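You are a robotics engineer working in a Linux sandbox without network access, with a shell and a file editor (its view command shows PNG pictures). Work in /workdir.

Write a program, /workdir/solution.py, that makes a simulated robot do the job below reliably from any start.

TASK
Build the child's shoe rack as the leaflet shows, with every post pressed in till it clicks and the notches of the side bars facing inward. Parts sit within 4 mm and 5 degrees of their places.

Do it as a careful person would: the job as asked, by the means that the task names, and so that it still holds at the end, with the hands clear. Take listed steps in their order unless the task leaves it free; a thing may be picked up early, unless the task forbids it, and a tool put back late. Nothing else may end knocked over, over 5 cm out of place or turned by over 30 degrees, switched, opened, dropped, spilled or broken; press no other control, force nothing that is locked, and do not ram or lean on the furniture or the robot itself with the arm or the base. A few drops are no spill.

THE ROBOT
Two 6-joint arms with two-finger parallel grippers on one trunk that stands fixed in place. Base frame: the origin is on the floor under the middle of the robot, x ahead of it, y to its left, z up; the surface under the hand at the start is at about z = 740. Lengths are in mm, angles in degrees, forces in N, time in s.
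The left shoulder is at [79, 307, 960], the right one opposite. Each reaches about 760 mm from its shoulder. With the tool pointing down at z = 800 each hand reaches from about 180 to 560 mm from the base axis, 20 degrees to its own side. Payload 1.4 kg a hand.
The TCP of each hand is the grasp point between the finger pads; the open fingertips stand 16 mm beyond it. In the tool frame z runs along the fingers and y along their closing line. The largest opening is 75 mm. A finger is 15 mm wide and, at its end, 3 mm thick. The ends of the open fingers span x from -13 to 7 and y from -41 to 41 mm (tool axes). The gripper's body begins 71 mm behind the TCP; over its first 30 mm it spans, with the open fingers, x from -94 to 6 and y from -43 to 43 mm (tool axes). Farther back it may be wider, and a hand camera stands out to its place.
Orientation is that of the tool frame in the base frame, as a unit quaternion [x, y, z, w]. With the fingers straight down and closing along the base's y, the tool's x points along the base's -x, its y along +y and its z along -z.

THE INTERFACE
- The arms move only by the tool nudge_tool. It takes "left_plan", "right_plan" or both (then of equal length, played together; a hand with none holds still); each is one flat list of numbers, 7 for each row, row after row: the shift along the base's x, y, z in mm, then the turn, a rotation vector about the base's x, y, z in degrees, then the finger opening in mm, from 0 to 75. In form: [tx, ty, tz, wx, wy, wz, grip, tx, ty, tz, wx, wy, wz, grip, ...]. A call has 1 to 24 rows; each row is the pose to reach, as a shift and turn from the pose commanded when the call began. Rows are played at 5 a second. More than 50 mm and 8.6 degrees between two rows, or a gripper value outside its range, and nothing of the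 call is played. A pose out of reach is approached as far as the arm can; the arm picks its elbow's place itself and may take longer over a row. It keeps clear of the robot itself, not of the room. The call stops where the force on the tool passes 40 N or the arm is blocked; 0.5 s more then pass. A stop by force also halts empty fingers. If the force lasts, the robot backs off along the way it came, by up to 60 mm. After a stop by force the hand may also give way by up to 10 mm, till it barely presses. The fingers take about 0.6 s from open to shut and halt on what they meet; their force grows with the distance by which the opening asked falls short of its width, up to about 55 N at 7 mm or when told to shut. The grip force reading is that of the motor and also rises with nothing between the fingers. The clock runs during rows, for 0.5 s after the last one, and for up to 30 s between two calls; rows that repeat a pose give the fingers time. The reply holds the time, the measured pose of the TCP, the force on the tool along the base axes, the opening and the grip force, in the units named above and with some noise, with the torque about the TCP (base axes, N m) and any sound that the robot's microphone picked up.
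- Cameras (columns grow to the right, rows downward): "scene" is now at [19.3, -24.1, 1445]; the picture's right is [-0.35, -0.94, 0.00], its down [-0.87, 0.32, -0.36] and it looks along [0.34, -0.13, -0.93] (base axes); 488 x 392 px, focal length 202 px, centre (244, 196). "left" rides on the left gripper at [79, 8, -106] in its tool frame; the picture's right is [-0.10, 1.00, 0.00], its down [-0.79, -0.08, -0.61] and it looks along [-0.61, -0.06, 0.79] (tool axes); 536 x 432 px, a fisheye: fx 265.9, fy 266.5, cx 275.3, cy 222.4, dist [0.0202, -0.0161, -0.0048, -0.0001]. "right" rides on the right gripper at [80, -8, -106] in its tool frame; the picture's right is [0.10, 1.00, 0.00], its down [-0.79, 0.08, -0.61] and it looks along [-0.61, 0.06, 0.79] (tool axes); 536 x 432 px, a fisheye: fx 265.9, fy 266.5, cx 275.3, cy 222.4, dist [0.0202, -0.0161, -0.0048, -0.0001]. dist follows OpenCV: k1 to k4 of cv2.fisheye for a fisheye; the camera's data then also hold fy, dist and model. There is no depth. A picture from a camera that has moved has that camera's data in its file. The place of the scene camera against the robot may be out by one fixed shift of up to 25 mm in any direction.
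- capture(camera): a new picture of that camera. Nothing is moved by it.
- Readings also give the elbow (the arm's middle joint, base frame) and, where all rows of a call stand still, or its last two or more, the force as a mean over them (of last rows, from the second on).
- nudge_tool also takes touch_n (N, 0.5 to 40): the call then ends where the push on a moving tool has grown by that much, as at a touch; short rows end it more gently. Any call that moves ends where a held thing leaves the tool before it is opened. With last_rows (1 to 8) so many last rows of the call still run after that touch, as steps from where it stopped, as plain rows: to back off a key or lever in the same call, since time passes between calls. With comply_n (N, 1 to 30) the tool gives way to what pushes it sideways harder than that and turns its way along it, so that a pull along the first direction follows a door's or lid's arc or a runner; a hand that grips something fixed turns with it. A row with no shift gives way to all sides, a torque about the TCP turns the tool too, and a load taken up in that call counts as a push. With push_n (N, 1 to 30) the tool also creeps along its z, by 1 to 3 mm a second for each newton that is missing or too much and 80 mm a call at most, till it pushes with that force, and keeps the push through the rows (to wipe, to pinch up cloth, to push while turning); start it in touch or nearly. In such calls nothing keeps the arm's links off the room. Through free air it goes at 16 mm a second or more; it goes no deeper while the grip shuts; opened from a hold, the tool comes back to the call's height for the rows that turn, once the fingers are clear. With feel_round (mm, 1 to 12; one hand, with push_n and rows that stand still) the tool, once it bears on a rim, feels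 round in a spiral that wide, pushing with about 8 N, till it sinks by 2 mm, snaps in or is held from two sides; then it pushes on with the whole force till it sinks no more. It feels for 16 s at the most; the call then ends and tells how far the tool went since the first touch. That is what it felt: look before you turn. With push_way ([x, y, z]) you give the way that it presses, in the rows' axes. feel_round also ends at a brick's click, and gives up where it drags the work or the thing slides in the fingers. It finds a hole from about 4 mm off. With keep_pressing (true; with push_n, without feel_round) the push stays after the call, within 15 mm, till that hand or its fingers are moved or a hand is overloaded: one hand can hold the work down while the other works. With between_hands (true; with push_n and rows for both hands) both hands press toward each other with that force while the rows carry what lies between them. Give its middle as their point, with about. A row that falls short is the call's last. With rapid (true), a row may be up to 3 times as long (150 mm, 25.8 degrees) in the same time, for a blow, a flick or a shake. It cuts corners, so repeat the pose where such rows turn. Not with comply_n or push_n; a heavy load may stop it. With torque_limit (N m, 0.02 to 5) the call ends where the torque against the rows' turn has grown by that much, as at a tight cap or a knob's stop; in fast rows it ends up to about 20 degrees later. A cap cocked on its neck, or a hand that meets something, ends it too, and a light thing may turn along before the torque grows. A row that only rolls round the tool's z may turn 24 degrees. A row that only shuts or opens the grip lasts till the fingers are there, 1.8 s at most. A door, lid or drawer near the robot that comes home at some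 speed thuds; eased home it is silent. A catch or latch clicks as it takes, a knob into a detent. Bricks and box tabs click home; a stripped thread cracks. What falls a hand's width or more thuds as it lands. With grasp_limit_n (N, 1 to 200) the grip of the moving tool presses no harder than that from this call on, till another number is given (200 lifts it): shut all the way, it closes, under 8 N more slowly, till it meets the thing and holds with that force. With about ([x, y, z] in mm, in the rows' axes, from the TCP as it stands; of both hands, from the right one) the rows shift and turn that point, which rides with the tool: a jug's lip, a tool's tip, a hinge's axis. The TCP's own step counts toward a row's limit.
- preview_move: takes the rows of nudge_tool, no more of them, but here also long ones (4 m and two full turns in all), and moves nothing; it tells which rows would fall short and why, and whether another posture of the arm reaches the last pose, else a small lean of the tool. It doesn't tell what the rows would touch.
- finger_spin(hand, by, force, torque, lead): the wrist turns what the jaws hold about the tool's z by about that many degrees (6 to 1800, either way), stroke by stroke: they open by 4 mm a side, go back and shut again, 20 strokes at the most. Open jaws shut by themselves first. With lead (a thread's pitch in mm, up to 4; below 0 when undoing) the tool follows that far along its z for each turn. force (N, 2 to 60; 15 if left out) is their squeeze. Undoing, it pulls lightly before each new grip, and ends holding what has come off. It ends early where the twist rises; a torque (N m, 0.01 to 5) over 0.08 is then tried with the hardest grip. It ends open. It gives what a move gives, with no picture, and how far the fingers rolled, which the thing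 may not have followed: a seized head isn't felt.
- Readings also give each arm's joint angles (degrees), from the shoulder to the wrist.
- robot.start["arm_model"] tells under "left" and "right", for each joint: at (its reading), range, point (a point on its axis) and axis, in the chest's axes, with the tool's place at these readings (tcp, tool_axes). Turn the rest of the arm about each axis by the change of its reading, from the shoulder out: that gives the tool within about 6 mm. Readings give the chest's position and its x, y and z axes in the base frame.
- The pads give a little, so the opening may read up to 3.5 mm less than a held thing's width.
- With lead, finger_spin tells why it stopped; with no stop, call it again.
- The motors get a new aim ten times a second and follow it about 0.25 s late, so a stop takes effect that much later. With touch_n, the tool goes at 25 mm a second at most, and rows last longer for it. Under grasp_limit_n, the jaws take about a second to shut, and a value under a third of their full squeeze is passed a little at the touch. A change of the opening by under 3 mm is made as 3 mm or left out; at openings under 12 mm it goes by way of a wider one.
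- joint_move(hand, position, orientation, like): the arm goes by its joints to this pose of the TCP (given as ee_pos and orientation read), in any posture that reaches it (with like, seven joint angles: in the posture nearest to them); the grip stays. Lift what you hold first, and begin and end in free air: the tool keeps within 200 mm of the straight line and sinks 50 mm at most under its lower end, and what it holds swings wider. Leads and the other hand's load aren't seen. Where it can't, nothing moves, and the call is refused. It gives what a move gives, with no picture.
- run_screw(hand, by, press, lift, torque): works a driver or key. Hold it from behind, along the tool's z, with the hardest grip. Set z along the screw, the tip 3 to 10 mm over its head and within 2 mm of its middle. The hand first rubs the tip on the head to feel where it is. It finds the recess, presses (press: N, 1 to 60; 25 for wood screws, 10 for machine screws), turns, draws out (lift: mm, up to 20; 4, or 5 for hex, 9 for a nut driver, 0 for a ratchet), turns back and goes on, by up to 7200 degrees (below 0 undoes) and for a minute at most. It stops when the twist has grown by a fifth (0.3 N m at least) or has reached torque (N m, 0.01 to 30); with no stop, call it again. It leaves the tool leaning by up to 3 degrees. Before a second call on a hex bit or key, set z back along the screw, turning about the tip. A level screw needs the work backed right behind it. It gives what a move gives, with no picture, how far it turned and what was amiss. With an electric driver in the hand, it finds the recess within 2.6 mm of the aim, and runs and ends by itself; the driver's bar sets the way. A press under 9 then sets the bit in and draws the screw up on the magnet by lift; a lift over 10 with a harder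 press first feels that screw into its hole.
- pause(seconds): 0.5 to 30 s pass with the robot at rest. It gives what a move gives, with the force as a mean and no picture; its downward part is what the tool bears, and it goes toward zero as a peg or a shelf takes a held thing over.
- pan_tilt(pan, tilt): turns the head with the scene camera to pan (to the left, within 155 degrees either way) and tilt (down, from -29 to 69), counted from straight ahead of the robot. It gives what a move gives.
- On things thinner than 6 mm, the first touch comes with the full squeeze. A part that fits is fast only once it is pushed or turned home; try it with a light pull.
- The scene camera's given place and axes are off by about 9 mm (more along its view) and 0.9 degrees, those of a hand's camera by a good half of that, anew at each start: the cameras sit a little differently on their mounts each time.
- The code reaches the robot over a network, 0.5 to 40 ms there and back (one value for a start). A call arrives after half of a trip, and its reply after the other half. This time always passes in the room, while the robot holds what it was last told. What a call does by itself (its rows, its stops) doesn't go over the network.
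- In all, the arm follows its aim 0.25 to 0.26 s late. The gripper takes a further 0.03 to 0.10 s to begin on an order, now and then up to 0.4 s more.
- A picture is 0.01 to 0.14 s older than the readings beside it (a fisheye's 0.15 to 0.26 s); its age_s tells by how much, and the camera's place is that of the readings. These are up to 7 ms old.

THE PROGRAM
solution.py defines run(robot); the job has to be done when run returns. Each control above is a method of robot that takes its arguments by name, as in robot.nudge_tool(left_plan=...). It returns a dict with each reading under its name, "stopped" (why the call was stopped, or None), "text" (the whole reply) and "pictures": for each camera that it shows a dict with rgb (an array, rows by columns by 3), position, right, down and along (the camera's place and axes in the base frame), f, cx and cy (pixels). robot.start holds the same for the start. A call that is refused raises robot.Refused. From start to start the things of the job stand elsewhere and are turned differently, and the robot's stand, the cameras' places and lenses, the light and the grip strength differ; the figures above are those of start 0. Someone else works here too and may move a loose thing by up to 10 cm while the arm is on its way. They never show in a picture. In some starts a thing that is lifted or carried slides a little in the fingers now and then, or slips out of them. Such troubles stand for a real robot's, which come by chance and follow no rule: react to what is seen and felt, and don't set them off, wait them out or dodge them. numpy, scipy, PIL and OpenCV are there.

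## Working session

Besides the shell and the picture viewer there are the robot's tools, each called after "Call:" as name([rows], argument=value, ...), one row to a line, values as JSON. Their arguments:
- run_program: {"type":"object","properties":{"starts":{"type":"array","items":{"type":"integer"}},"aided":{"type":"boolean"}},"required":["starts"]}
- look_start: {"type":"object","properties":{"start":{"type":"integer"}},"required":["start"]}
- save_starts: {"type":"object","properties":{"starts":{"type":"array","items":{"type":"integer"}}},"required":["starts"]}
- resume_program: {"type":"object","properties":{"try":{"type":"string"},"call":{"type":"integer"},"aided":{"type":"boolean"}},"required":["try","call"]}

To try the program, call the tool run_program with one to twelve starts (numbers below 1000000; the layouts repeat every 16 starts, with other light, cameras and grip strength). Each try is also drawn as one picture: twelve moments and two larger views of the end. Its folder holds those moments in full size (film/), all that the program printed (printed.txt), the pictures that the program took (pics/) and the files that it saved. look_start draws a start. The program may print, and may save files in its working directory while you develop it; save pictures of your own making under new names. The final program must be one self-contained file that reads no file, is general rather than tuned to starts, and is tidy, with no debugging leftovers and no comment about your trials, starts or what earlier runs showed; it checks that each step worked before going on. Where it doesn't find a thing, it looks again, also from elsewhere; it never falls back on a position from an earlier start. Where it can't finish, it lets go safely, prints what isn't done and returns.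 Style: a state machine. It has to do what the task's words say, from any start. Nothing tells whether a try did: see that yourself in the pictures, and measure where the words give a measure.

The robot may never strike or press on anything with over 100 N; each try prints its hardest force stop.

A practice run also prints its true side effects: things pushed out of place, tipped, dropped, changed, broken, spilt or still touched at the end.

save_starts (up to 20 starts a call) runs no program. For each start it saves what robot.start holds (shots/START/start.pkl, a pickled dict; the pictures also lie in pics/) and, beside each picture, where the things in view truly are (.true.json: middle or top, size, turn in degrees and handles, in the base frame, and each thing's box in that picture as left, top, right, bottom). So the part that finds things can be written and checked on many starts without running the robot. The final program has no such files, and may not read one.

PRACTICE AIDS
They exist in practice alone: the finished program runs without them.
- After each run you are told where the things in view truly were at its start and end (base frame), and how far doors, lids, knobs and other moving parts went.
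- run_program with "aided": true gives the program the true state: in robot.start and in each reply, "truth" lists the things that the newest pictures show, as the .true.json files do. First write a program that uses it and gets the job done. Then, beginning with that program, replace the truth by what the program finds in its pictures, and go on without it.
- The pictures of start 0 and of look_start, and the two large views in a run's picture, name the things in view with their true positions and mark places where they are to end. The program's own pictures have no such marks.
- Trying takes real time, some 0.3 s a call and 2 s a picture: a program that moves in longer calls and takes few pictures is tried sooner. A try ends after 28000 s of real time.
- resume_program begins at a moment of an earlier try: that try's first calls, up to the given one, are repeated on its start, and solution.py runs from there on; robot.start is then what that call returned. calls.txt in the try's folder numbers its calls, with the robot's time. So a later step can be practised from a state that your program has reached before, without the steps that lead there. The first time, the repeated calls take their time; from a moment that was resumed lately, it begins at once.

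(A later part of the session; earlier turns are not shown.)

```bash
cd /workdir && cp -r src src_bak_034 && cat > dev/x.py <<'EOF'
from ed import sub
sub('src/d_sight.py',
'''        """Mask of the pixels that no other thing and no arm accounts for; a bar also stands out on things of other colours."""
''','''        """Mask of the pixels that no other thing and no arm accounts for.

        A bar also stands out on things of other colours; a lost bar or post may lie on the shelf.
        """
''',
'''            shows_on = thing.kind in BARS and (kind is SHELF and thing.searches or kind.colour not in (thing.kind.colour, "wood"))
''','''            shows_on = thing.kind in BARS and kind.colour not in (thing.kind.colour, "wood")
            shows_on |= kind is SHELF and thing.searches > 0 and thing.kind in (POST, *BARS)
''',
'''        if kind is MIDDLE_BAR:
            slats[usable] = self.before_shelf(view, P[usable])
''','''        if kind in (MIDDLE_BAR, POST):
            slats[usable] = self.before_shelf(view, P[usable])
        if kind is POST:
            values[slats] = -sample(view.signal("teal"), uv)[slats]
''')
EOF
(cd dev && python x.py) && cat > dev/t145.py <<'EOF'
from common import *
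from t62 import replay
ims=[]
for run,lo,hi in (('34.251',84,205),('34.241',148,400)):
  f=folder(run); found=0; tot=0
  for n in [number(a) for a in sorted(glob.glob(f+'/snaps/look*.pkl'),key=number) if lo<number(a)<hi][::2][:26]:
    j0=snap(run,n); miss=[i for i,t in enumerate(j0.belief.things) if t.kind is POST and t.pose is None]
    if not miss: continue
    t0=time.time(); c0=Sight.candidates; C=[]
    def cand(s,*a): r=c0(s,*a); C.extend([x[:2,3] for x in r] if a[1].kind is POST else []); return r
    Sight.candidates=cand; job,v,F=replay(run,n); Sight.candidates=c0; b=job.belief
    p=b.things[miss[0]]
    print(run,n,'%.1fs'%(time.time()-t0),len(C),np.array(C).round().tolist()[:2],p.pose is not None and (p.pose[:3,3].round(),p.pose[:3,2].round(2),F.get(p) and round(F[p].share,2)))
    if p.pose is not None and found<2: found+=1; ims.append(overlay(job.sight,v,[p],1.5))
  print([ (t['centre'],t['tilt'],t['yaw']) for t in truth_of(f,[number(a) for a in sorted(glob.glob(f+'/snaps/truth*.pkl'),key=number) if number(a)>lo][0]) if t['name']=='rack post' and t['tilt']>20])
if ims: mont(ims,'/workdir/v/a.png',2,1)
EOF
cd dev && python t145.py
```

```text
34.251 85 0.7s 8 [[471.0, -75.0], [693.0, 115.0]] (array([ 442., -128.,  779.]), array([-0.35,  0.94,  0.  ]), np.float64(0.64))
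34.251 93 0.3s 8 [[646.0, 492.0], [696.0, 145.0]] False
34.251 108 0.3s 0 [] (array([568., 278., 807.]), array([-0.,  0.,  1.]), None)
34.251 149 0.4s 5 [[693.0, 270.0], [693.0, 135.0]] False
34.251 161 0.6s 8 [[466.0, -112.0], [483.0, 25.0]] (array([ 474., -120.,  767.]), array([-0.41,  0.91,  0.07]), np.float64(0.83))
34.251 188 0.6s 8 [[443.0, 38.0], [441.0, -60.0]] False
34.251 196 0.5s 8 [[651.0, 485.0], [693.0, 465.0]] False
[([454.0, -72.0, 766.0], 90, 91.0)]
34.241 151 0.6s 8 [[387.0, 60.0], [390.0, 130.0]] False
34.241 159 0.4s 8 [[595.0, 220.0], [522.0, 585.0]] False
34.241 172 0.7s 8 [[582.0, -168.0], [470.0, -500.0]] (array([ 377., -127.,  748.]), array([0.98, 0.21, 0.  ]), np.float64(0.87))
34.241 246 0.6s 8 [[395.0, 252.0], [422.0, 225.0]] False
34.241 257 0.6s 8 [[362.0, 55.0], [360.0, 80.0]] False
[]
```

View /workdir/v/a.png

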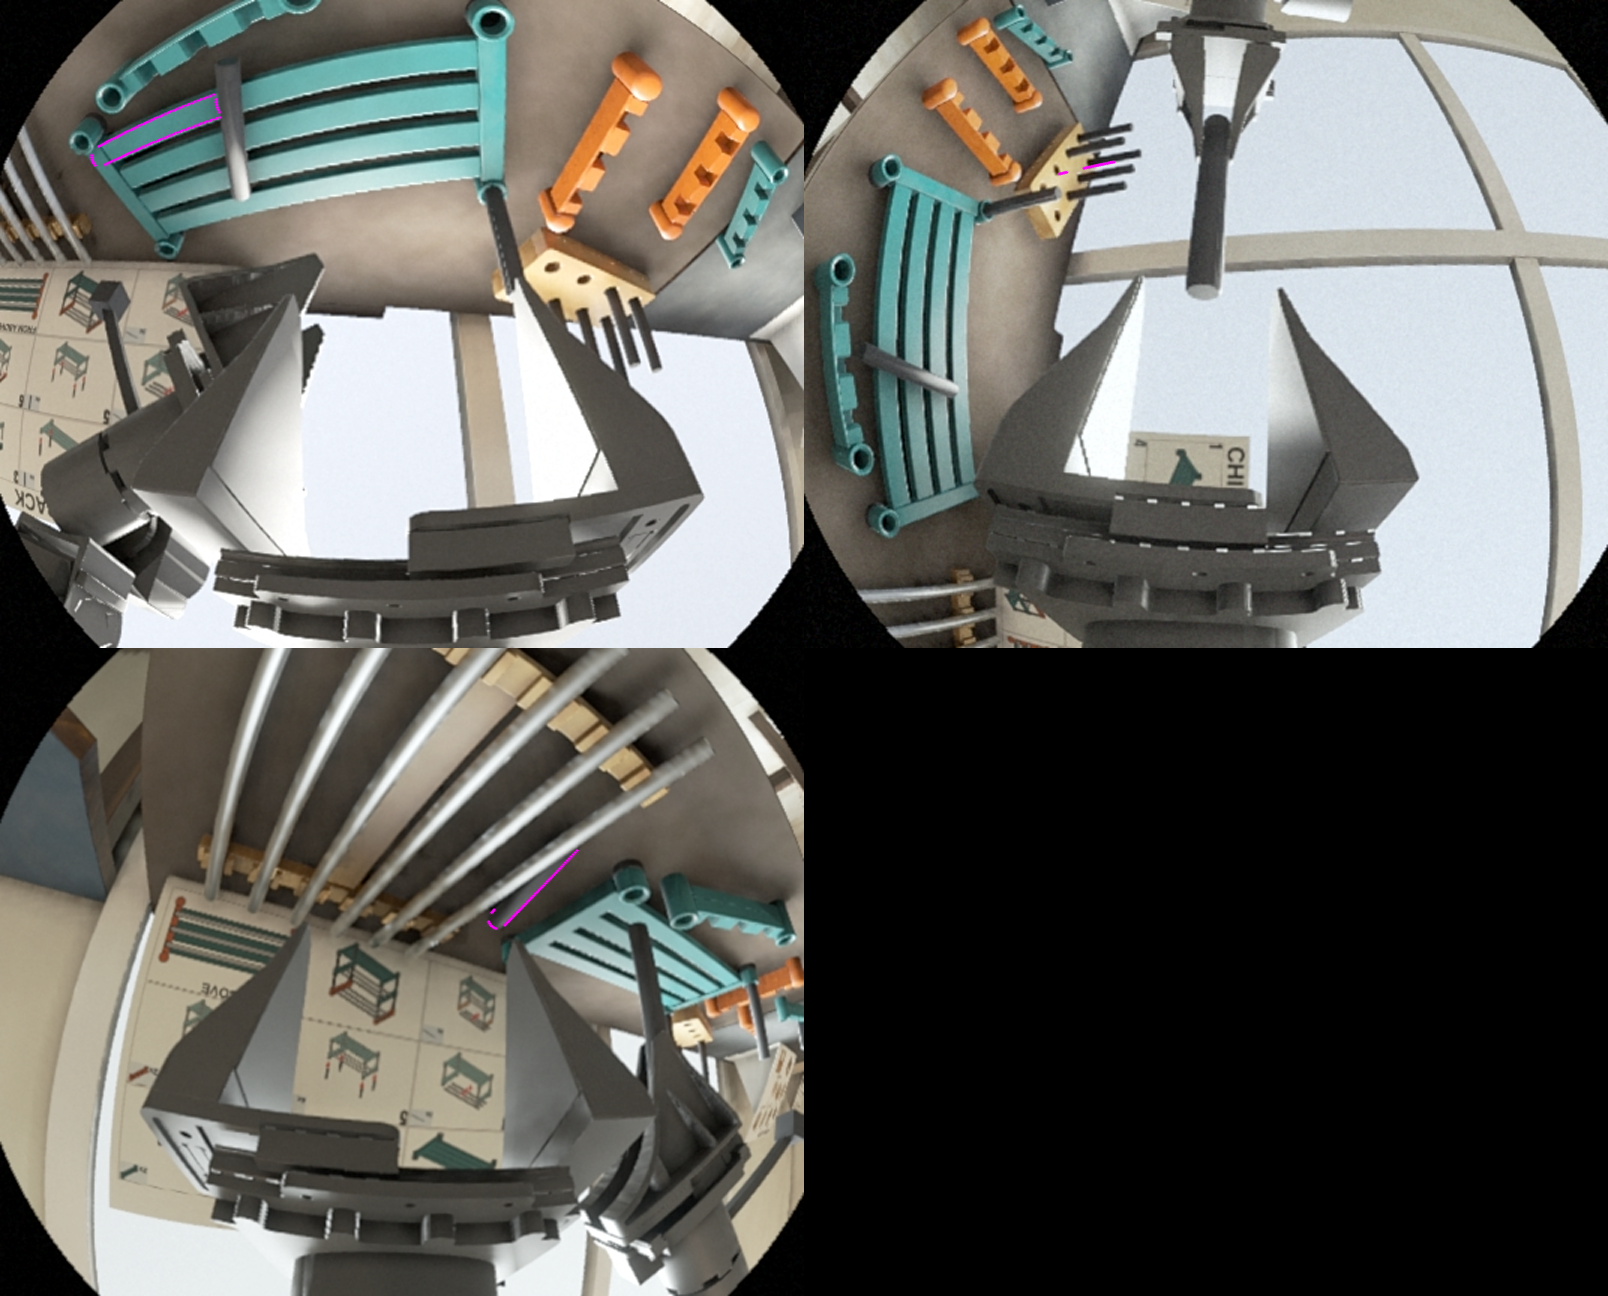

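```bash
cd /workdir && sed -n 206,306p src/d_sight.py; cat > dev/t146.py <<'EOF'
from common import *
from t62 import replay
for a in sys.argv[1:]:
  run,ns=a.split(':')
  for n in map(int,ns.split(',')):
    l0,p0,f0=Sight.locate,Sight.is_plausible,Sight.fit
    def loc(s,v,t,flat):
        if t.kind is not POST: return l0(s,v,t,flat)
        log=[]
        def fit(s,view,*a,**k):
            r=f0(s,view,*a,**k); T=s.belief.camera(view.name)
            log.append((( T@a[1])[:3,3].round(), r and (round(r.share,2),r.count,(T@r.pose)[:3,3].round(),(T@r.pose)[:3,2].round(2),bool(p0(s,view,POST,r.pose)),s.taken(t,T@r.pose)))); return r
        Sight.fit=fit; r=l0(s,v,t,flat); Sight.fit=f0
        print('  ',flat[:3,3].round(),flat[:2,0].round(2),'->',round(r[0],2)); [print('       ',*l) for l in log if l[1] and l[1][0]>0.35]; return r
    Sight.locate=loc; print(run,n); replay(run,n); Sight.locate=l0
EOF
cd dev; python t146.py 34.251:85 34.241:151,155
```

```text
    def outline(self, view, kind, X, surroundings):
        points, out = kind.shape.outline(inv(X)[:3, 3], view.focal[0])
        P = apply(X, points)
        pixel = out @ X[:3, :3].T * norm(P)[:, None] / view.focal[0]
        keep = np.flatnonzero(view.shows(P))
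        keep = keep[self.unhidden((P - pixel)[keep], (P + 3 * pixel)[keep], kind.colour, *surroundings)]
        return points[keep], out[keep]

    def search(self, view, kind, X, doubt, points, out):
        """Tries poses within the doubt for the best contrast across the outline.

        First come tries at random, far and wide and then near by; then tries along each of the thing's axes.
        """
        def scattered(width):
            width = width * (sizes > 0.8)
            return width * self.random.uniform(-1, 1, (int(np.clip(np.prod(np.maximum(1, width * sizes)), 40, 12000)), 6))
        every = max(1, len(points) // 100)
        uv, normal, moves = view.linearise(X, points[::every], out[::every])
        root = np.linalg.cholesky(doubt)
        _, sizes, ways = np.linalg.svd((normal[:, None] @ moves)[:, 0] @ root / np.sqrt(len(uv)), full_matrices=False)
        if sizes[0] < 1.2:
            return X
        twists, near, best = ways @ root.T, np.minimum(1, 2.5 / sizes), np.zeros(6)
        slides = np.vstack([np.outer(np.linspace(-4, 4, 41), way) for way in unit(np.linalg.inv(twists)[:3])])
        for steps in (scattered(2.8), scattered(near), slides, scattered(near)):
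            tries = best + np.vstack([np.zeros(6), steps])
            there = uv + (tries @ twists @ moves.reshape(-1, 6).T).reshape(len(tries), -1, 2)
            best = tries[np.argmax(view.contrast(there, normal, kind.colour).mean(1) - 0.002 * np.sum(tries ** 2, 1))]
        return X @ twist(best @ twists)

    def fit(self, view, kind, start, doubt, surroundings, own=False):
        """The pose near start at which the outline meets the picture's edges; None if too little of it is in view.

        Three more unknowns tell how much wider it looks than it is. A hand sees its own load only roughly, end on.
        A rod goes by its shading, but a post that lies on the table by its hue. Glare may eat into a bar on the
        window's side, so its outline tells little about depth.
        """
        doubt = doubt + spread(0.05, 0.02)
        points, out = self.outline(view, kind, start, surroundings)
        if len(points) < 12:
            return None
        if kind is RAIL or kind is POST and (self.belief.camera(view.name) @ start)[2, 3] > TABLE + 40:
            return self.fit_rod(view, kind, start, doubt, points, not own)
        X = self.search(view, kind, start, doubt, points, out)
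        prior, H = np.diag(np.repeat([0.0, 3.0], [6, 3])), None
        prior[:6, :6] = np.linalg.inv(doubt)
        for _ in range(3):
            points, out = self.outline(view, kind, X, surroundings)
            if len(points) < 12:
                return None
            uv, normal, moves = view.linearise(X, points, out)
            J = np.c_[(normal[:, None] @ moves)[:, 0], np.ones(len(uv)), (uv - uv.mean(0)) / norm(uv.std(0))]
            unsure = np.linalg.inv(prior + (J.T @ J / len(J) if H is None else H / 20))
            reach = np.clip(1.5 + 1.5 * np.sqrt(np.sum(J @ unsure * J, 1)), 2, 18)
            faint = self.before_shelf(view, apply(X, points)) if kind is MIDDLE_BAR else np.zeros(len(uv))
            offset, found = view.edges(uv, normal, kind.colour, reach, faint)
            lit = (out @ (self.belief.camera(view.name) @ X)[0, :3] > 0.6) & (kind in BARS)
            glare = lit & (sample(view.rgb, uv + (offset[:, None] + 2) * normal).min(1) > 190)
            x, away = np.zeros(9), np.r_[local(start, X), 0, 0, 0]
            for scale in (2, 1, 0.5, 0, 0):
                residual = offset - J @ x
                weight = (found & ~glare) * 4 * min(1, 80 / len(uv)) / (1 + (residual / (0.7 + scale * reach / 3)) ** 2) ** 2
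                H = J.T @ (weight[:, None] * J)
                x = np.linalg.solve(H + prior, J.T @ (weight * offset) - prior @ away)
            X = X @ twist(x[:6])
        residual = offset - J @ x
        information = H[:6, :6] - H[:6, 6:] @ np.linalg.solve((H + prior)[6:, 6:], H[6:, :6])
        floor = spread(1.2, 4) if own else spread(0.2, 0.4 / norm(np.ptp(points, axis=0)) / DEG)
        ray = points.mean(0) - inv(X)[:3, 3]
        if kind in BARS:
            floor[:3, :3] += np.outer(ray, ray) * 0.015 ** 2
            floor[3:, 3:] += (np.eye(3) - np.outer(unit(ray), unit(ray))) * (2.5 * DEG) ** 2
        floor = carried(floor, at(*points.mean(0)), np.eye(4)) * max(1, norm(ray) / view.focal[0]) ** 2
        blunt = np.linalg.inv(np.eye(6) + information @ floor)
        share = np.mean(found & (np.abs(residual) < 1.2))
        return Fit(X, blunt @ information, -blunt @ J[:, :6].T @ (weight * residual), share, len(J))

    @staticmethod
    def fit_rod(view, kind, X, doubt, points, ends):
        """Fits a rod by its sides, and by those ends whose faces don't mirror the light into the camera."""
        eye, rim = inv(X)[:3, 3], np.abs(points[:, 2]) >= kind.length / 2
        side, sides = unit(np.cross(UP, eye)), points[~rim]
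        if len(sides) < 12:
            return None
        J = np.array([np.r_[side, np.cross(z * UP, side)] for z in (sides[:, 2].min(), sides[:, 2].max())])
        offsets, score, pixel = view.rod_sides(X, sides, side, J @ doubt @ J.T + 0.3 * np.eye(2))
        noise = np.full(2, (0.3 + 0.4 * pixel) * (1 + (kind is RAIL)) * max(1, 0.6 / max(score, 0.1)))

        def best_twist():
            return doubt @ J.T @ np.linalg.solve(J @ doubt @ J.T + np.diag(noise ** 2), offsets)
        aside = X @ twist(best_twist())
        for end in (points[rim & (points[:, 2] * way > 0)] for way in (-1, 1) if ends):
            if len(end) > 2 and (kind is RAIL or np.sign(end[0, 2]) * eye[2] < kind.length / 2):
                square = unit(np.cross(side, end.mean(0) - eye))
                row = np.r_[square, np.cross(end.mean(0), square)]
                shift = view.rod_end(aside, end, 3 * np.sqrt(row @ doubt @ row) / abs(square[2]))
                if np.isfinite(shift):
                    offsets = np.r_[offsets, shift * square[2] + row @ local(X, aside)]
                    J, noise = np.vstack([J, row]), np.r_[noise, (0.5 + pixel) * (1 + (kind is RAIL)) + 0.3 * abs(shift)]
        x, weighted = best_twist(), J.T / noise ** 2
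        return Fit(X @ twist(x), weighted @ J, -weighted @ (offsets - J @ x), score / 0.7, len(points))
34.251 85
   [471. -75. 740.] [1. 0.] -> 0.41
        [459. -70. 765.] (np.float64(0.45), 102, array([471., -85., 770.]), array([1.  , 0.03, 0.01]), True, False)
   [443.  42. 740.] [-0.34  0.94] -> 0
        [434.  40. 765.] (np.float64(0.67), 102, array([418.,  32., 770.]), array([-0.34,  0.94, -0.  ]), False, False)
   [413.  32. 740.] [-0.34  0.94] -> 0
        [406.  31. 765.] (np.float64(0.61), 102, array([391.,  24., 768.]), array([-0.32,  0.95, -0.  ]), False, False)
   [ 463. -105.  740.] [-0.34  0.94] -> 0.7
        [452. -98. 765.] (np.float64(0.74), 102, array([ 443., -130.,  777.]), array([-0.35,  0.94,  0.  ]), True, False)
   [473.  55. 740.] [-0.34  0.94] -> 0
        [462.  52. 765.] (np.float64(0.89), 102, array([471.,  50., 775.]), array([-0.35,  0.94,  0.  ]), False, False)
   [ 531. -100.  740.] [-0.34  0.94] -> 0
        [516. -93. 765.] (np.float64(0.75), 102, array([526., -90., 772.]), array([-0.34,  0.94, -0.01]), False, False)
   [ 483. -160.  740.] [-0.34  0.94] -> 0
        [ 470. -148.  767.] (np.float64(0.98), 57, array([ 456., -134.,  757.]), array([-0.33,  0.94,  0.04]), False, True)
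34.241 151
   [387.  60. 740.] [0.09 1.  ] -> 0
        [385.  45. 765.] (np.float64(0.75), 102, array([367.,  51., 766.]), array([0.06, 1.  , 0.02]), False, False)
   [390. 130. 740.] [-0.09  1.  ] -> 0
        [387. 111. 765.] (np.float64(0.57), 102, array([369., 106., 765.]), array([0.01, 1.  , 0.01]), False, False)
   [352.  98. 740.] [0. 1.] -> 0
        [351.  80. 765.] (np.float64(0.63), 102, array([338.,  81., 769.]), array([-0.02,  1.  ,  0.01]), False, False)
   [420. 128. 740.] [-0.09  1.  ] -> 0
        [415. 108. 765.] (np.float64(0.62), 102, array([428., 114., 774.]), array([-0.03,  1.  ,  0.05]), False, False)
   [422.   5. 740.] [0. 1.] -> 0
        [418.  -7. 765.] (np.float64(0.49), 99, array([434., -24., 767.]), array([-0.04,  1.  ,  0.02]), False, False)
   [120.  82. 740.] [0. 1.] -> 0
   [120. -75. 740.] [0. 1.] -> 0
   [ 120. -122.  740.] [0. 1.] -> 0
34.241 155
   [420.  40. 740.] [0.57 0.82] -> 0.36
        [409.  24. 765.] (np.float64(0.4), 102, array([394.,  35., 768.]), array([0.58, 0.81, 0.01]), True, False)
   [357.  75. 740.] [-0.09  1.  ] -> 0
        [350.  57. 765.] (np.float64(0.77), 102, array([335.,  52., 764.]), array([-0.03,  1.  ,  0.02]), False, False)
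   [392.  62. 740.] [-0.09  1.  ] -> 0
        [383.  46. 765.] (np.float64(0.65), 75, array([339.,  39., 759.]), array([-0.05,  1.  ,  0.02]), False, True)
   [390.  98. 740.] [0.09 1.  ] -> 0
        [380.  79. 765.] (np.float64(0.55), 88, array([337.,  79., 760.]), array([ 0.  ,  1.  , -0.04]), False, True)
   [ 122. -105.  740.] [0. 1.] -> 0
   [127. 118. 740.] [-0.17  0.98] -> 0
        [127. 117. 748.] (np.float64(0.39), 102, array([137., 119., 748.]), array([-0.02,  1.  , -0.  ]), False, False)
   [132.  60. 740.] [-0.17  0.98] -> 0
```

```bash
cd /workdir && cat > dev/x.py <<'EOF'
from ed import sub
sub('src/d_sight.py',
'''    if colour == "teal":
        return 0.9 * np.log(np.maximum(g - r, 0) + 25)
''','''    if colour in ("teal", "not teal"):
        return (0.9 if colour == "teal" else -0.9) * np.log(np.maximum(g - r, 0) + 25)
''',
'''    def search(self, view, kind, X, doubt, points, out):''','''    def colour_of(self, view, kind, X):
        """A post that lies on the shelf is told from it by not being teal."""
        return "not teal" if kind is POST and self.before_shelf(view, apply(X, POST_SKIN)).mean() > 0.35 else kind.colour

    def search(self, view, colour, X, doubt, points, out):''',
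'view.contrast(there, normal, kind.colour)','view.contrast(there, normal, colour)',
'''        X = self.search(view, kind, start, doubt, points, out)
''','''        colour = self.colour_of(view, kind, start)
        X = self.search(view, colour, start, doubt, points, out)
''',
'view.edges(uv, normal, kind.colour, reach, faint)','view.edges(uv, normal, colour, reach, faint)',
'values[slats] = -sample(view.signal("teal"), uv)[slats]','values[slats] = sample(view.signal("not teal"), uv)[slats]',
'''            hue = sample(view.signal(kind.colour), view.pixels(apply(X, np.outer([-72, -46, 46, 72], UP))))
            if np.abs(np.diff(hue))[::2].min() < 0.15:
                return False
''','''            hue = sample(view.signal(self.colour_of(view, kind, X)), view.pixels(apply(X, np.outer([-72, -46, 46, 72], UP))))
            red, green, _ = np.log(sample(view.rgb, view.pixels(apply(X, POST_SKIN)[None]))[0] + 10).T
            if np.abs(np.diff(hue))[::2].min() < 0.15 or np.mean(green - red > 0.2) > 0.15:
                return False
''')
sub('src/b_shapes.py','''SEATED = spread(0.3, 0.3)
''','''POST_SKIN = np.vstack([5.5 * RING[::3] + z * UP for z in range(-50, 51, 10)])
SEATED = spread(0.3, 0.3)
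''')
EOF
(cd dev && python x.py); grep -n "self.search(" src/*.py; grep -n "^RING" src/*.py; cd dev;  python t146.py 34.251:85 34.241:151,155 | grep -v -- '-> 0$'; sed -i 's/\[::2\]\[:26\]/[:40]/' t145.py; python t145.py | cut -c1-220
```

```text
src/d_sight.py:254:        X = self.search(view, colour, start, doubt, points, out)
src/b_shapes.py:3:RING = np.array([[np.cos(a), np.sin(a), 0] for a in np.arange(24) * np.pi / 12])
34.251 85
        [459. -70. 765.] (np.float64(0.69), 102, array([457., -71., 765.]), array([1.  , 0.03, 0.01]), False, False)
        [406.  31. 765.] (np.float64(0.6), 78, array([405.,  27., 765.]), array([-0.35,  0.94,  0.  ]), False, False)
        [452. -98. 765.] (np.float64(0.45), 102, array([ 462., -114.,  772.]), array([-0.34,  0.94, -0.02]), False, False)
        [462.  52. 765.] (np.float64(0.84), 57, array([437.,  40., 759.]), array([-0.35,  0.94,  0.  ]), False, True)
        [516. -93. 765.] (np.float64(0.44), 102, array([523., -98., 766.]), array([-0.35,  0.94, -0.02]), False, False)
        [ 470. -148.  767.] (np.float64(0.68), 57, array([ 465., -128.,  758.]), array([-0.35,  0.93,  0.02]), False, True)
34.241 151
   [387.  60. 740.] [0.09 1.  ] -> 0.72
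        [385.  45. 765.] (np.float64(0.76), 102, array([382.,  34., 763.]), array([ 0.19,  0.98, -0.01]), True, False)
        [387. 111. 765.] (np.float64(0.54), 102, array([387., 124., 772.]), array([-0.07,  1.  ,  0.04]), False, False)
        [351.  80. 765.] (np.float64(0.46), 102, array([358.,  85., 772.]), array([-0.01,  0.99,  0.16]), False, False)
        [415. 108. 765.] (np.float64(0.56), 102, array([417., 119., 773.]), array([-0.11,  0.98,  0.14]), False, False)
        [418.  -7. 765.] (np.float64(0.67), 102, array([418.,  -5., 765.]), array([-0.03,  0.99,  0.15]), False, True)
34.241 155
        [409.  24. 765.] (np.float64(0.76), 102, array([398.,  10., 760.]), array([0.59, 0.81, 0.06]), False, True)
        [350.  57. 765.] (np.float64(0.44), 102, array([356.,  58., 767.]), array([-0.04,  1.  ,  0.03]), False, False)
        [383.  46. 765.] (np.float64(0.41), 94, array([356.,  55., 764.]), array([-0.01,  1.  ,  0.07]), False, False)
        [380.  79. 765.] (np.float64(0.69), 70, array([350.,  88., 763.]), array([ 0.04,  1.  , -0.02]), False, False)
        [127. 117. 748.] (np.float64(0.39), 102, array([137., 119., 748.]), array([-0.02,  1.  , -0.  ]), False, False)
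34.251 85 0.7s 8 [[471.0, -75.0], [693.0, 115.0]] False
34.251 89 0.7s 8 [[411.0, 30.0], [441.0, 40.0]] False
34.251 93 0.4s 8 [[646.0, 492.0], [696.0, 145.0]] False
34.251 102 0.6s 8 [[466.0, -78.0], [453.0, 10.0]] False
34.251 108 0.3s 0 [] (array([568., 278., 807.]), array([-0.,  0.,  1.]), None)
34.251 145 0.6s 8 [[538.0, 452.0], [541.0, 452.0]] False
34.251 149 0.5s 5 [[693.0, 270.0], [693.0, 135.0]] False
34.251 153 0.4s 7 [[693.0, 580.0], [693.0, 420.0]] False
34.251 161 0.7s 8 [[466.0, -112.0], [483.0, 25.0]] False
34.251 165 0.3s 0 [] (array([557., 231., 807.]), array([-0.,  0.,  1.]), None)
34.251 188 0.6s 8 [[443.0, 38.0], [441.0, -60.0]] False
34.251 192 0.5s 8 [[441.0, 42.0], [453.0, 10.0]] False
34.251 196 0.5s 8 [[651.0, 485.0], [693.0, 465.0]] False
34.251 203 0.1s 0 [] False
[([454.0, -72.0, 766.0], 90, 91.0)]
34.241 151 0.6s 8 [[387.0, 60.0], [390.0, 130.0]] (array([379.,  21., 764.]), array([0.19, 0.96, 0.19]), np.float64(0.8))
34.241 155 0.6s 8 [[420.0, 40.0], [357.0, 75.0]] False
34.241 159 0.4s 8 [[595.0, 220.0], [522.0, 585.0]] False
34.241 168 0.7s 8 [[427.0, -25.0], [395.0, -28.0]] False
34.241 172 0.7s 8 [[582.0, -168.0], [470.0, -500.0]] (array([ 377., -127.,  748.]), array([0.98, 0.21, 0.  ]), np.float64(0.87))
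34.241 246 0.6s 8 [[395.0, 252.0], [422.0, 225.0]] False
34.241 250 0.5s 8 [[595.0, 365.0], [595.0, 228.0]] False
34.241 257 0.6s 8 [[362.0, 55.0], [360.0, 80.0]] False
34.241 264 0.7s 8 [[355.0, 165.0], [387.0, 175.0]] False
[]
```

```bash
cd /workdir && cp src_bak_034/d_sight.py src/ && cat > dev/x.py <<'EOF'
from ed import sub
sub('src/d_sight.py',
'''        """Mask of the pixels that no other thing and no arm accounts for; a bar also stands out on things of other colours."""
''','''        """Mask of the pixels that no other thing and no arm accounts for.

        A bar also stands out on things of other colours; a lost bar or post may lie on the shelf.
        """
''',
'''            shows_on = thing.kind in BARS and (kind is SHELF and thing.searches or kind.colour not in (thing.kind.colour, "wood"))
''','''            shows_on = thing.kind in BARS and kind.colour not in (thing.kind.colour, "wood")
            shows_on |= kind is SHELF and thing.searches > 0 and thing.kind in (POST, *BARS)
''',
'''        if kind is MIDDLE_BAR:
            slats[usable]''','''        if kind in (MIDDLE_BAR, POST):
            slats[usable]''',
'''    return 2.5 * np.log((b + 20) / (r + 20))
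''','''    return 2.5 * np.log((b + 20) / (r + 20)) - 5 * np.maximum(np.log((g + 20) / (r + 20)) - 0.05, 0)
''',
'''            if np.abs(np.diff(hue))[::2].min() < 0.15:
                return False
''','''            red, green, _ = np.log(sample(view.rgb, view.pixels(apply(X, POST_SKIN)[None]))[0] + 10).T
            if np.abs(np.diff(hue))[::2].min() < 0.15 or np.mean(green - red > 0.2) > 0.15:
                return False
''')
EOF
(cd dev && python x.py); cd dev;  python t146.py 34.251:85,102,161,188,192 | grep -B1 -A1 -- '1.  , \|-> 0\.' | cut -c1-200; python t145.py | cut -c1-220
```

```text
34.251 85
   [506.  25. 740.] [-0.34  0.94] -> 0.84
        [492.  24. 765.] (np.float64(0.88), 102, array([492.,  24., 766.]), array([-0.34,  0.94, -0.  ]), True, False)
   [468. -75. 740.] [1. 0.] -> 0.84
        [468. -75. 748.] (np.float64(0.59), 37, array([458., -77., 748.]), array([ 1.  ,  0.03, -0.  ]), False, True)
        [457. -70. 765.] (np.float64(0.88), 102, array([455., -71., 766.]), array([ 1.  ,  0.02, -0.01]), True, False)
   [476.  12. 740.] [-0.34  0.94] -> 0.84
        [464.  12. 765.] (np.float64(0.88), 102, array([487.,  21., 773.]), array([-0.34,  0.94, -0.  ]), True, False)
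--
34.251 102
   [466. -78. 740.] [1. 0.] -> 0.92
        [466. -78. 748.] (np.float64(0.86), 35, array([457., -80., 748.]), array([ 1.  ,  0.02, -0.  ]), False, True)
        [456. -69. 765.] (np.float64(0.96), 102, array([450., -70., 768.]), array([1.  , 0.05, 0.05]), True, False)
   [501.  38. 740.] [-0.34  0.94] -> 0
--
34.251 161
   [491.  68. 740.] [-0.34  0.94] -> 0.82
        [467.  78. 770.] (np.float64(0.86), 102, array([463.,  79., 773.]), array([-0.27,  0.96, -0.08]), True, False)
   [458.  60. 740.] [-0.34  0.94] -> 0.78
        [441.  70. 766.] (np.float64(0.82), 99, array([464.,  82., 771.]), array([-0.34,  0.94,  0.  ]), True, False)
   [428. -90. 740.] [-0.98  0.17] -> 0
        [428. -90. 748.] (np.float64(0.87), 30, array([462., -94., 749.]), array([-1.  , -0.03,  0.  ]), False, True)
        [408. -57. 774.] (np.float64(0.71), 84, array([416., -60., 775.]), array([-0.97,  0.18,  0.15]), False, False)
34.251 85 0.6s 6 [[506.0, 25.0], [468.0, -75.0]] (array([490.,  28., 766.]), array([-0.35,  0.94, -0.  ]), np.float64(0.88))
34.251 89 0.6s 8 [[466.0, -82.0], [693.0, 125.0]] (array([455., -71., 766.]), array([1.  , 0.04, 0.  ]), np.float64(0.96))
34.251 93 0.4s 8 [[646.0, 492.0], [696.0, 145.0]] False
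34.251 102 0.6s 8 [[466.0, -78.0], [501.0, 38.0]] (array([451., -70., 768.]), array([1.  , 0.05, 0.05]), np.float64(0.95))
34.251 108 0.3s 0 [] (array([568., 278., 807.]), array([-0.,  0.,  1.]), None)
34.251 145 0.5s 8 [[538.0, 452.0], [541.0, 452.0]] False
34.251 149 0.4s 5 [[693.0, 270.0], [693.0, 135.0]] False
34.251 153 0.4s 7 [[693.0, 580.0], [693.0, 420.0]] False
34.251 161 0.6s 8 [[491.0, 68.0], [458.0, 60.0]] (array([461.,  80., 775.]), array([-0.28,  0.96, -0.08]), np.float64(0.83))
34.251 165 0.3s 0 [] (array([557., 231., 807.]), array([-0.,  0.,  1.]), None)
34.251 188 0.6s 8 [[691.0, 155.0], [691.0, 452.0]] False
34.251 192 0.5s 8 [[481.0, 25.0], [503.0, -38.0]] False
34.251 196 0.5s 5 [[651.0, 485.0], [693.0, 465.0]] False
34.251 203 0.1s 0 [] False
[([454.0, -72.0, 766.0], 90, 91.0)]
34.241 151 0.6s 8 [[387.0, 58.0], [382.0, 30.0]] (array([378.,  15., 772.]), array([0.19, 0.97, 0.15]), np.float64(0.71))
34.241 155 0.5s 8 [[122.0, -105.0], [127.0, 118.0]] False
34.241 159 0.3s 8 [[595.0, 220.0], [522.0, 585.0]] False
34.241 168 0.5s 3 [[415.0, -112.0], [115.0, -228.0]] False
34.241 172 0.7s 8 [[465.0, -498.0], [542.0, -545.0]] (array([ 377., -127.,  748.]), array([0.98, 0.2 , 0.  ]), np.float64(0.87))
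34.241 246 0.5s 8 [[597.0, 220.0], [337.0, 602.0]] False
34.241 250 0.5s 8 [[595.0, 365.0], [595.0, 228.0]] False
34.241 257 0.5s 6 [[380.0, 138.0], [412.0, 152.0]] False
34.241 264 0.7s 8 [[442.0, 122.0], [592.0, 188.0]] (array([ 379., -127.,  745.]), array([ 0.98,  0.2 , -0.  ]), np.float64(0.96))
[]
```

```bash
cd /workdir && cp src_bak_034/b_shapes.py src/ && cat > dev/x.py <<'EOF'
from ed import sub
sub('src/d_sight.py',
'''            red, green, _ = np.log(sample(view.rgb, view.pixels(apply(X, POST_SKIN)[None]))[0] + 10).T
            if np.abs(np.diff(hue))[::2].min() < 0.15 or np.mean(green - red > 0.2) > 0.15:
                return False
''','''            flanks = np.linspace(-50, 50, 21)[:, None, None] * UP + np.outer([-6, 6], unit(np.cross(UP, inv(X)[:3, 3])))
            red, green, _ = np.log(sample(view.rgb, view.pixels(apply(X, flanks))) + 10).T
            if min(hue[1] - hue[0], hue[2] - hue[3]) < 0.15 or np.mean(green - red > 0.2) > 0.2:
                return False
''',
'''"""Whether both ends of a find are in view, a post isn't a stretch of something longer, and a bar has its hue."""''',
'''"""Whether a find has both ends in view and the right hue; a post is not a gap, nor a stretch of something longer."""''')
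EOF
(cd dev && python x.py); cd dev; python t145.py | cut -c1-220 | grep -v False
grep -l "the post has slipped" ../runs/0[23]*/trace.txt
```

```text
34.251 85 0.6s 6 [[506.0, 25.0], [468.0, -75.0]] (array([490.,  28., 766.]), array([-0.35,  0.94, -0.  ]), np.float64(0.88))
34.251 89 0.6s 8 [[466.0, -82.0], [693.0, 125.0]] (array([455., -71., 766.]), array([1.  , 0.04, 0.  ]), np.float64(0.96))
34.251 102 0.6s 8 [[466.0, -78.0], [501.0, 38.0]] (array([451., -70., 768.]), array([1.  , 0.05, 0.05]), np.float64(0.95))
34.251 108 0.2s 0 [] (array([568., 278., 807.]), array([-0.,  0.,  1.]), None)
34.251 161 0.6s 8 [[491.0, 68.0], [458.0, 60.0]] (array([461.,  80., 775.]), array([-0.28,  0.96, -0.08]), np.float64(0.83))
34.251 165 0.3s 0 [] (array([557., 231., 807.]), array([-0.,  0.,  1.]), None)
[([454.0, -72.0, 766.0], 90, 91.0)]
34.241 151 0.5s 8 [[387.0, 58.0], [382.0, 30.0]] (array([378.,  15., 772.]), array([0.19, 0.97, 0.15]), np.float64(0.71))
34.241 172 0.6s 8 [[465.0, -498.0], [542.0, -545.0]] (array([ 377., -127.,  748.]), array([0.98, 0.2 , 0.  ]), np.float64(0.87))
34.241 264 0.6s 8 [[442.0, 122.0], [592.0, 188.0]] (array([ 379., -127.,  745.]), array([ 0.98,  0.2 , -0.  ]), np.float64(0.96))
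[]
../runs/025_start12/trace.txt
../runs/034_start241/trace.txt
../runs/034_start249/trace.txt
../runs/034_start251/trace.txt
```

```bash
cd /workdir/dev && cat > t147.py <<'EOF'
from common import *
from t62 import replay, zoom
ims=[]
for run,n in (('34.251',85),('34.251',161),('34.241',172),('34.241',264),('34.251',102),('34.241',151)):
    j0=snap(run,n); miss=[i for i,t in enumerate(j0.belief.things) if t.kind is POST and t.pose is None]
    job,v,F=replay(run,n); p=job.belief.things[miss[0]]
    ims.append(zoom(job,v,F,p.pose[:3,3],80,3))
mont(ims,'/workdir/v/a.png',3,1)
EOF
python t147.py
```

```text
(no output)
```

View /workdir/v/a.png

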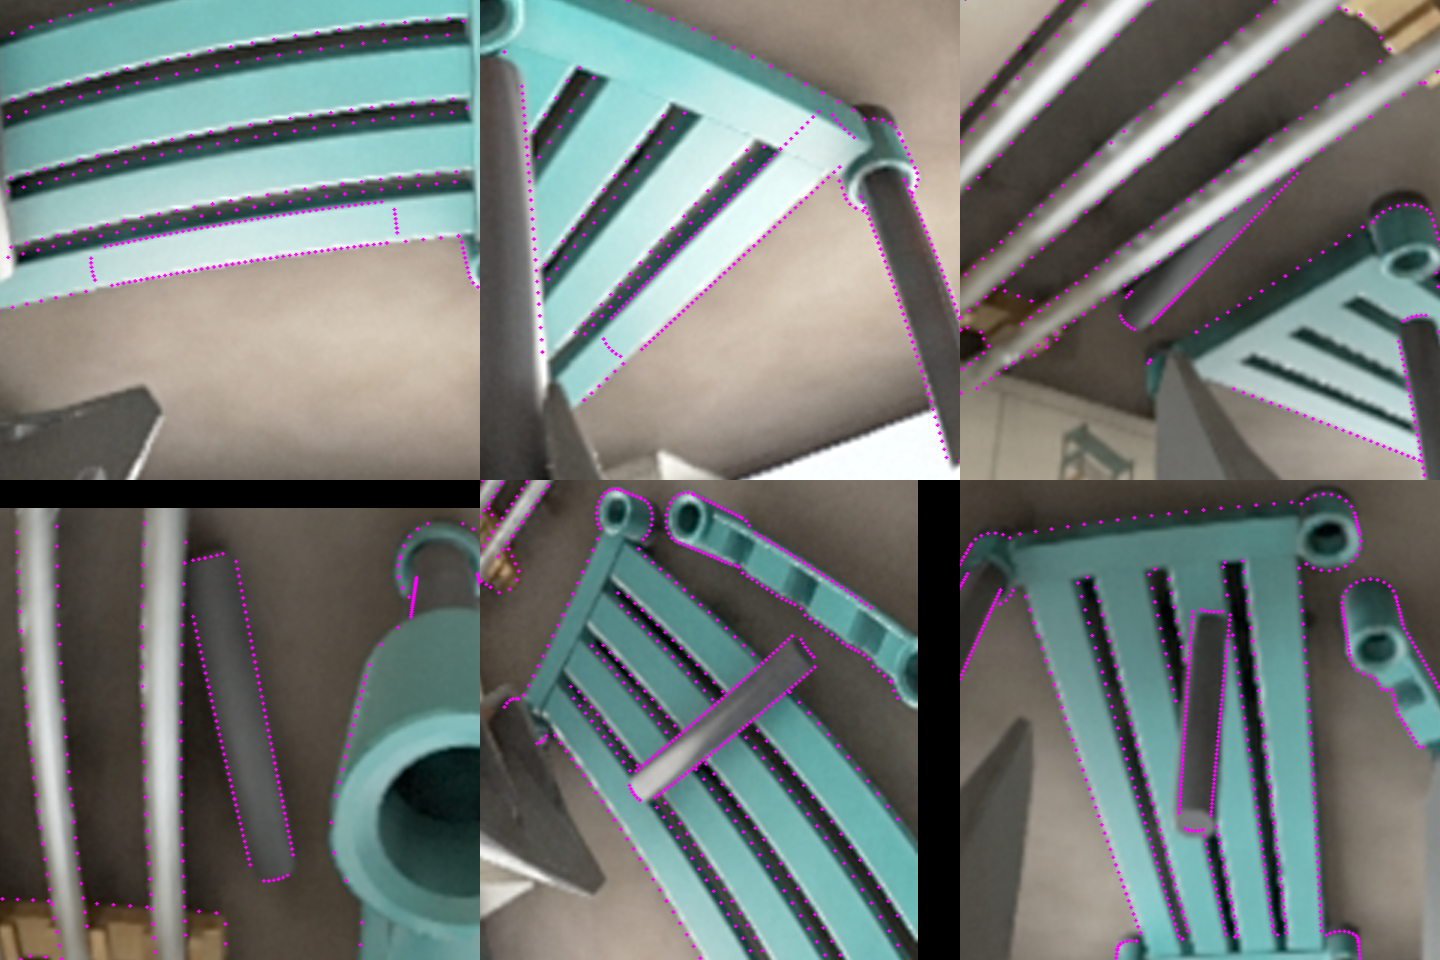

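```bash
cd /workdir && cat > dev/x.py <<'EOF'
from ed import sub
sub('src/d_sight.py',
'''            if min(hue[1] - hue[0], hue[2] - hue[3]) < 0.15 or np.mean(green - red > 0.2) > 0.2:
''','''            teal = green - red > np.interp(green, np.log([150, 210]), [0.2, 0.04])
            if min(hue[1] - hue[0], hue[2] - hue[3]) < 0.15 or teal.mean() > 0.2:
''')
sub('src/g_plan.py',
'''        """For each loose post, a surcharge unless it is among those that most keep a hand from one of the bars."""
        gaps = np.full(len(posts), 20.0)
''','''        """For each loose post, a surcharge unless it is most in the way: of the rack, or of a hand on one of the bars."""
        strays = np.array([not post.base and self.belief.shelf.kind.solid.distance(
            apply(inv(self.belief.shelf.pose) @ post.pose, POST.balls[:, :3])).min() < 30 for post in posts])
        if strays.any():
            return 25.0 * ~strays
        gaps = np.full(len(posts), 20.0)
''')
EOF
(cd dev && python x.py); sed -i 's/self.belief.shelf.kind.solid.distance(/SHELF.solid.distance(/' src/g_plan.py; cd dev; python t145.py | cut -c1-220 | grep -v False
cat > t148.py <<'EOF'
from common import *
from t62 import replay
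for run,n in (('34.251',85),('34.251',89),('34.241',151),('34.241',264)):
    job,v,F=replay(run,n); b=job.belief
    for h in HANDS:
        if b.held(h): b.lose(b.held(h))
    for t in b.things: t.searches=3
    if n==264:
        job.steps[1][0].done=job.steps[1][1].done=True
        for s in job.steps[2]: s.done=True
    t0=time.time()
    try: r=job.choose(); m=job.move; print(run,n,r,job.seat.name,m.part.kind.name,m.part.pose[:3,3].round(),m.hand,round(m.cost,1),m.tool[:3,3].round(),m.tool[:3,2],m.opening,job.room.clearances(m.hand,b.kin[m.hand].inverse(m.tool),m.opening,ignore=[m.part],alone=True),'%.1fs'%(time.time()-t0))
    except Trouble as t: print(run,t)
EOF
python t148.py
```

```text
34.251 85 0.6s 6 [[506.0, 25.0], [468.0, -75.0]] (array([455., -71., 766.]), array([ 1.  ,  0.01, -0.01]), np.float64(0.89))
34.251 89 0.5s 8 [[466.0, -82.0], [693.0, 125.0]] (array([455., -71., 766.]), array([1.  , 0.04, 0.  ]), np.float64(0.96))
34.251 102 0.6s 8 [[466.0, -78.0], [501.0, 38.0]] (array([451., -70., 768.]), array([1.  , 0.05, 0.05]), np.float64(0.95))
34.251 108 0.2s 0 [] (array([568., 278., 807.]), array([-0.,  0.,  1.]), None)
34.251 165 0.3s 0 [] (array([557., 231., 807.]), array([-0.,  0.,  1.]), None)
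[([454.0, -72.0, 766.0], 90, 91.0)]
34.241 151 0.6s 8 [[387.0, 58.0], [382.0, 30.0]] (array([378.,  15., 772.]), array([0.19, 0.97, 0.15]), np.float64(0.71))
34.241 172 0.6s 8 [[465.0, -498.0], [542.0, -545.0]] (array([ 377., -127.,  748.]), array([0.98, 0.2 , 0.  ]), np.float64(0.87))
34.241 264 0.6s 8 [[442.0, 122.0], [592.0, 188.0]] (array([ 379., -127.,  745.]), array([ 0.98,  0.2 , -0.  ]), np.float64(0.96))
[]
34.251 85 pick lower far right post post [455. -71. 766.] right 22.8 [420. -72. 775.] [-0.01 -0.   -1.  ] 36 [ 19.17   1.84 245.46] 0.4s
34.251 89 pick lower far right post post [455. -71. 766.] right 24.3 [419. -72. 774.] [ 0.  0. -1.] 36 [ 18.38   1.05 243.49] 0.4s
34.241 151 pick lower near right post post [378.  15. 772.] left 2.9 [385.  51. 783.] [-0.12 -0.61 -0.79] 36 [ 25.77   8.75 239.77] 0.3s
34.241 264 pick upper far left post post [489. 464. 807.] left 0.4 [484. 462. 846.] [ 0.48  0.14 -0.86] 36 [ 45.    21.62 228.88] 0.4s
```

```bash
cd /workdir && grep -n "class Trouble" -A8 src/a_geometry.py; grep -n "the post has slipped" -A12 runs/034_start249/trace.txt | cut -c1-150 | grep -v "^[0-9]*-  " | head; grep -n "the post has slipped" -A12 runs/025_start12/trace.txt | cut -c1-150 | head -14; cat > dev/t149.py <<'EOF'
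from common import *
from t62 import replay
for run in ('34.249','34.241'):
  f=folder(run); k=0
  for n in [number(a) for a in sorted(glob.glob(f+'/snaps/look*.pkl'),key=number) if number(a)>(390 if run=='34.241' else 0)]:
    j0=snap(run,n); P=[i for i,t in enumerate(j0.belief.things) if t.kind is POST and not t.hand and (t.pose is None or abs(t.pose[2,2])<.5)]
    if not P or k>24: continue
    k+=1; job,v,F=replay(run,n); p=job.belief.things[P[0]]
    print(n,j0.belief.things[P[0]].pose is None,p.pose is not None and (p.pose[:3,3].round().tolist(),F.get(p) and round(float(F[p].share),2)),end=' | ')
  print()
EOF
cd dev; python t149.py; cd ..; mv src src_new; cp -r src_bak_034 src; (cd dev; python t149.py); rm -r src; mv src_new src
```

```text
26:class Trouble(Exception):
27-    """A step did not work; the state machine decides what to try next."""
28-
29-
30-class NoWay(Trouble):
31-    """An arm can't get to a pose; nothing has been touched."""
32-
33-
34-# ---------------------------------------------------------------- geometry
470:  TROUBLE the post has slipped out of the fingers
471-#410 recover: upper far right post 
473-#411 choose: upper far right post 
474-#411 search: upper far right post 
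477-#415 choose: upper far right post 
478-#415 search: upper far right post 
481-#419 choose: upper far right post 
482-#419 pick: upper far right post ('left', 9.7, array([572.3, 421.7, 841.7]), array([ 0.7, -0.5, -0.5]))
626:  TROUBLE the post has slipped out of the fingers
627-#568 recover: upper near left post 
628-      #569 t=860 left 2 rows [ 360.    69.8 1052.3] F [-0.6  1.2  0.1] w 35.9 stops so far: 1
629-#569 choose: upper near left post 
630-#569 review: upper near left post 
631-      #571 t=864 left 17 rows [307.8 299.4 987.6] F [-3.2 -0.2 -2. ] w 74.9 stops so far: 1
632-    look #572 left 1.1s known 20 sh0:64/238 mi11:3/89 to14:43/170 to13:92/107 mi12:83/132 ra2:54/41 po1:53/97 po5:73/48 po10:84/82 po3:103/51 po6:
633-  TROUBLE the shelf is not where it was
634-#573 recover: upper near left post 
635-#573 choose: upper near left post 
636-#573 review: upper near left post 
637-      #575 t=872 right 24 rows [ 370.1  -60.3 1005.9] F [-3.1 -1.5 -1.9] w 74.9 stops so far: 1
638-      #577 t=874 right 8 rows [ 301.7 -131.6  932.7] F [-4.2 -1.8 -1.3] w 74.9 stops so far: 1
8 True ([517.0, 274.0, 807.0], 0.95) | 199 True ([575.0, 366.0, 807.0], None) | 414 True False | 418 True ([416.0, 231.0, 747.0], 0.79) | 422 False ([416.0, 231.0, 746.0], None) | 430 False ([416.0, 231.0, 746.0], None) | 434 False ([416.0, 231.0, 746.0], None) | 437 False ([416.0, 231.0, 746.0], None) | 439 False ([416.0, 231.0, 746.0], None) | 451 False ([416.0, 231.0, 746.0], None) | 458 False ([417.0, 232.0, 747.0], 0.72) | 462 False ([416.0, 232.0, 747.0], 0.61) | 466 False ([416.0, 232.0, 747.0], 0.67) | 468 False ([416.0, 232.0, 747.0], 0.55) | 477 False ([416.0, 232.0, 747.0], 0.72) | 
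397 True False | 401 True False | 405 True False | 412 True False | 416 True False | 421 True False | 423 True False | 432 True False | 442 True False | 446 True False | 451 True ([377.0, -125.0, 747.0], 0.57) | 453 True False | 464 True False | 471 True ([456.0, 319.0, 807.0], None) | 497 True False | 501 True False | 504 True False | 508 True False | 512 True False | 516 True False | 520 True False | 524 True False | 528 True False | 532 True False | 536 True False | 
8 True ([517.0, 274.0, 807.0], 0.95) | 199 True ([575.0, 366.0, 807.0], None) | 414 True False | 418 True ([416.0, 231.0, 747.0], 0.81) | 422 False ([416.0, 231.0, 746.0], None) | 430 False ([416.0, 231.0, 746.0], None) | 434 False ([416.0, 231.0, 746.0], None) | 437 False ([416.0, 231.0, 746.0], None) | 439 False ([416.0, 231.0, 746.0], None) | 451 False ([416.0, 231.0, 746.0], None) | 458 False ([416.0, 232.0, 747.0], 0.72) | 462 False ([416.0, 232.0, 747.0], 0.61) | 466 False ([416.0, 232.0, 747.0], 0.67) | 468 False ([416.0, 232.0, 747.0], 0.53) | 477 False ([416.0, 233.0, 748.0], 0.74) | 
397 True False | 401 True False | 405 True False | 412 True False | 416 True False | 421 True False | 423 True False | 432 True False | 442 True False | 446 True False | 451 True False | 453 True False | 464 True False | 471 True ([456.0, 319.0, 807.0], None) | 497 True False | 501 True False | 504 True False | 508 True False | 512 True False | 516 True False | 520 True False | 524 True False | 528 True False | 532 True False | 536 True False | 
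```

```bash
cd /workdir/dev && cat > t150.py <<'EOF'
from common import *
from t62 import replay, zoom
ims=[]; f=folder('34.241')
for n in [number(a) for a in sorted(glob.glob(f+'/snaps/look*.pkl'),key=number) if number(a)>390]:
    job,v,F=replay('34.241',n); P=apply(inv(job.belief.camera(v.name)),np.array([[377,-127,748.]]))
    if v.shows(P)[0] and norm(P)[0]<480 and len(ims)<12:
        im=zoom(job,v,F,np.array([377,-127,748.]),66,3); cv2.putText(im,f'{n} {any(t.pose is None for t in job.belief.of(POST))}',(5,15),0,.5,(0,255,255),1); ims.append(im)
mont(ims,'/workdir/v/a.png',4,1)
EOF
python t150.py
```

```text
(no output)
```

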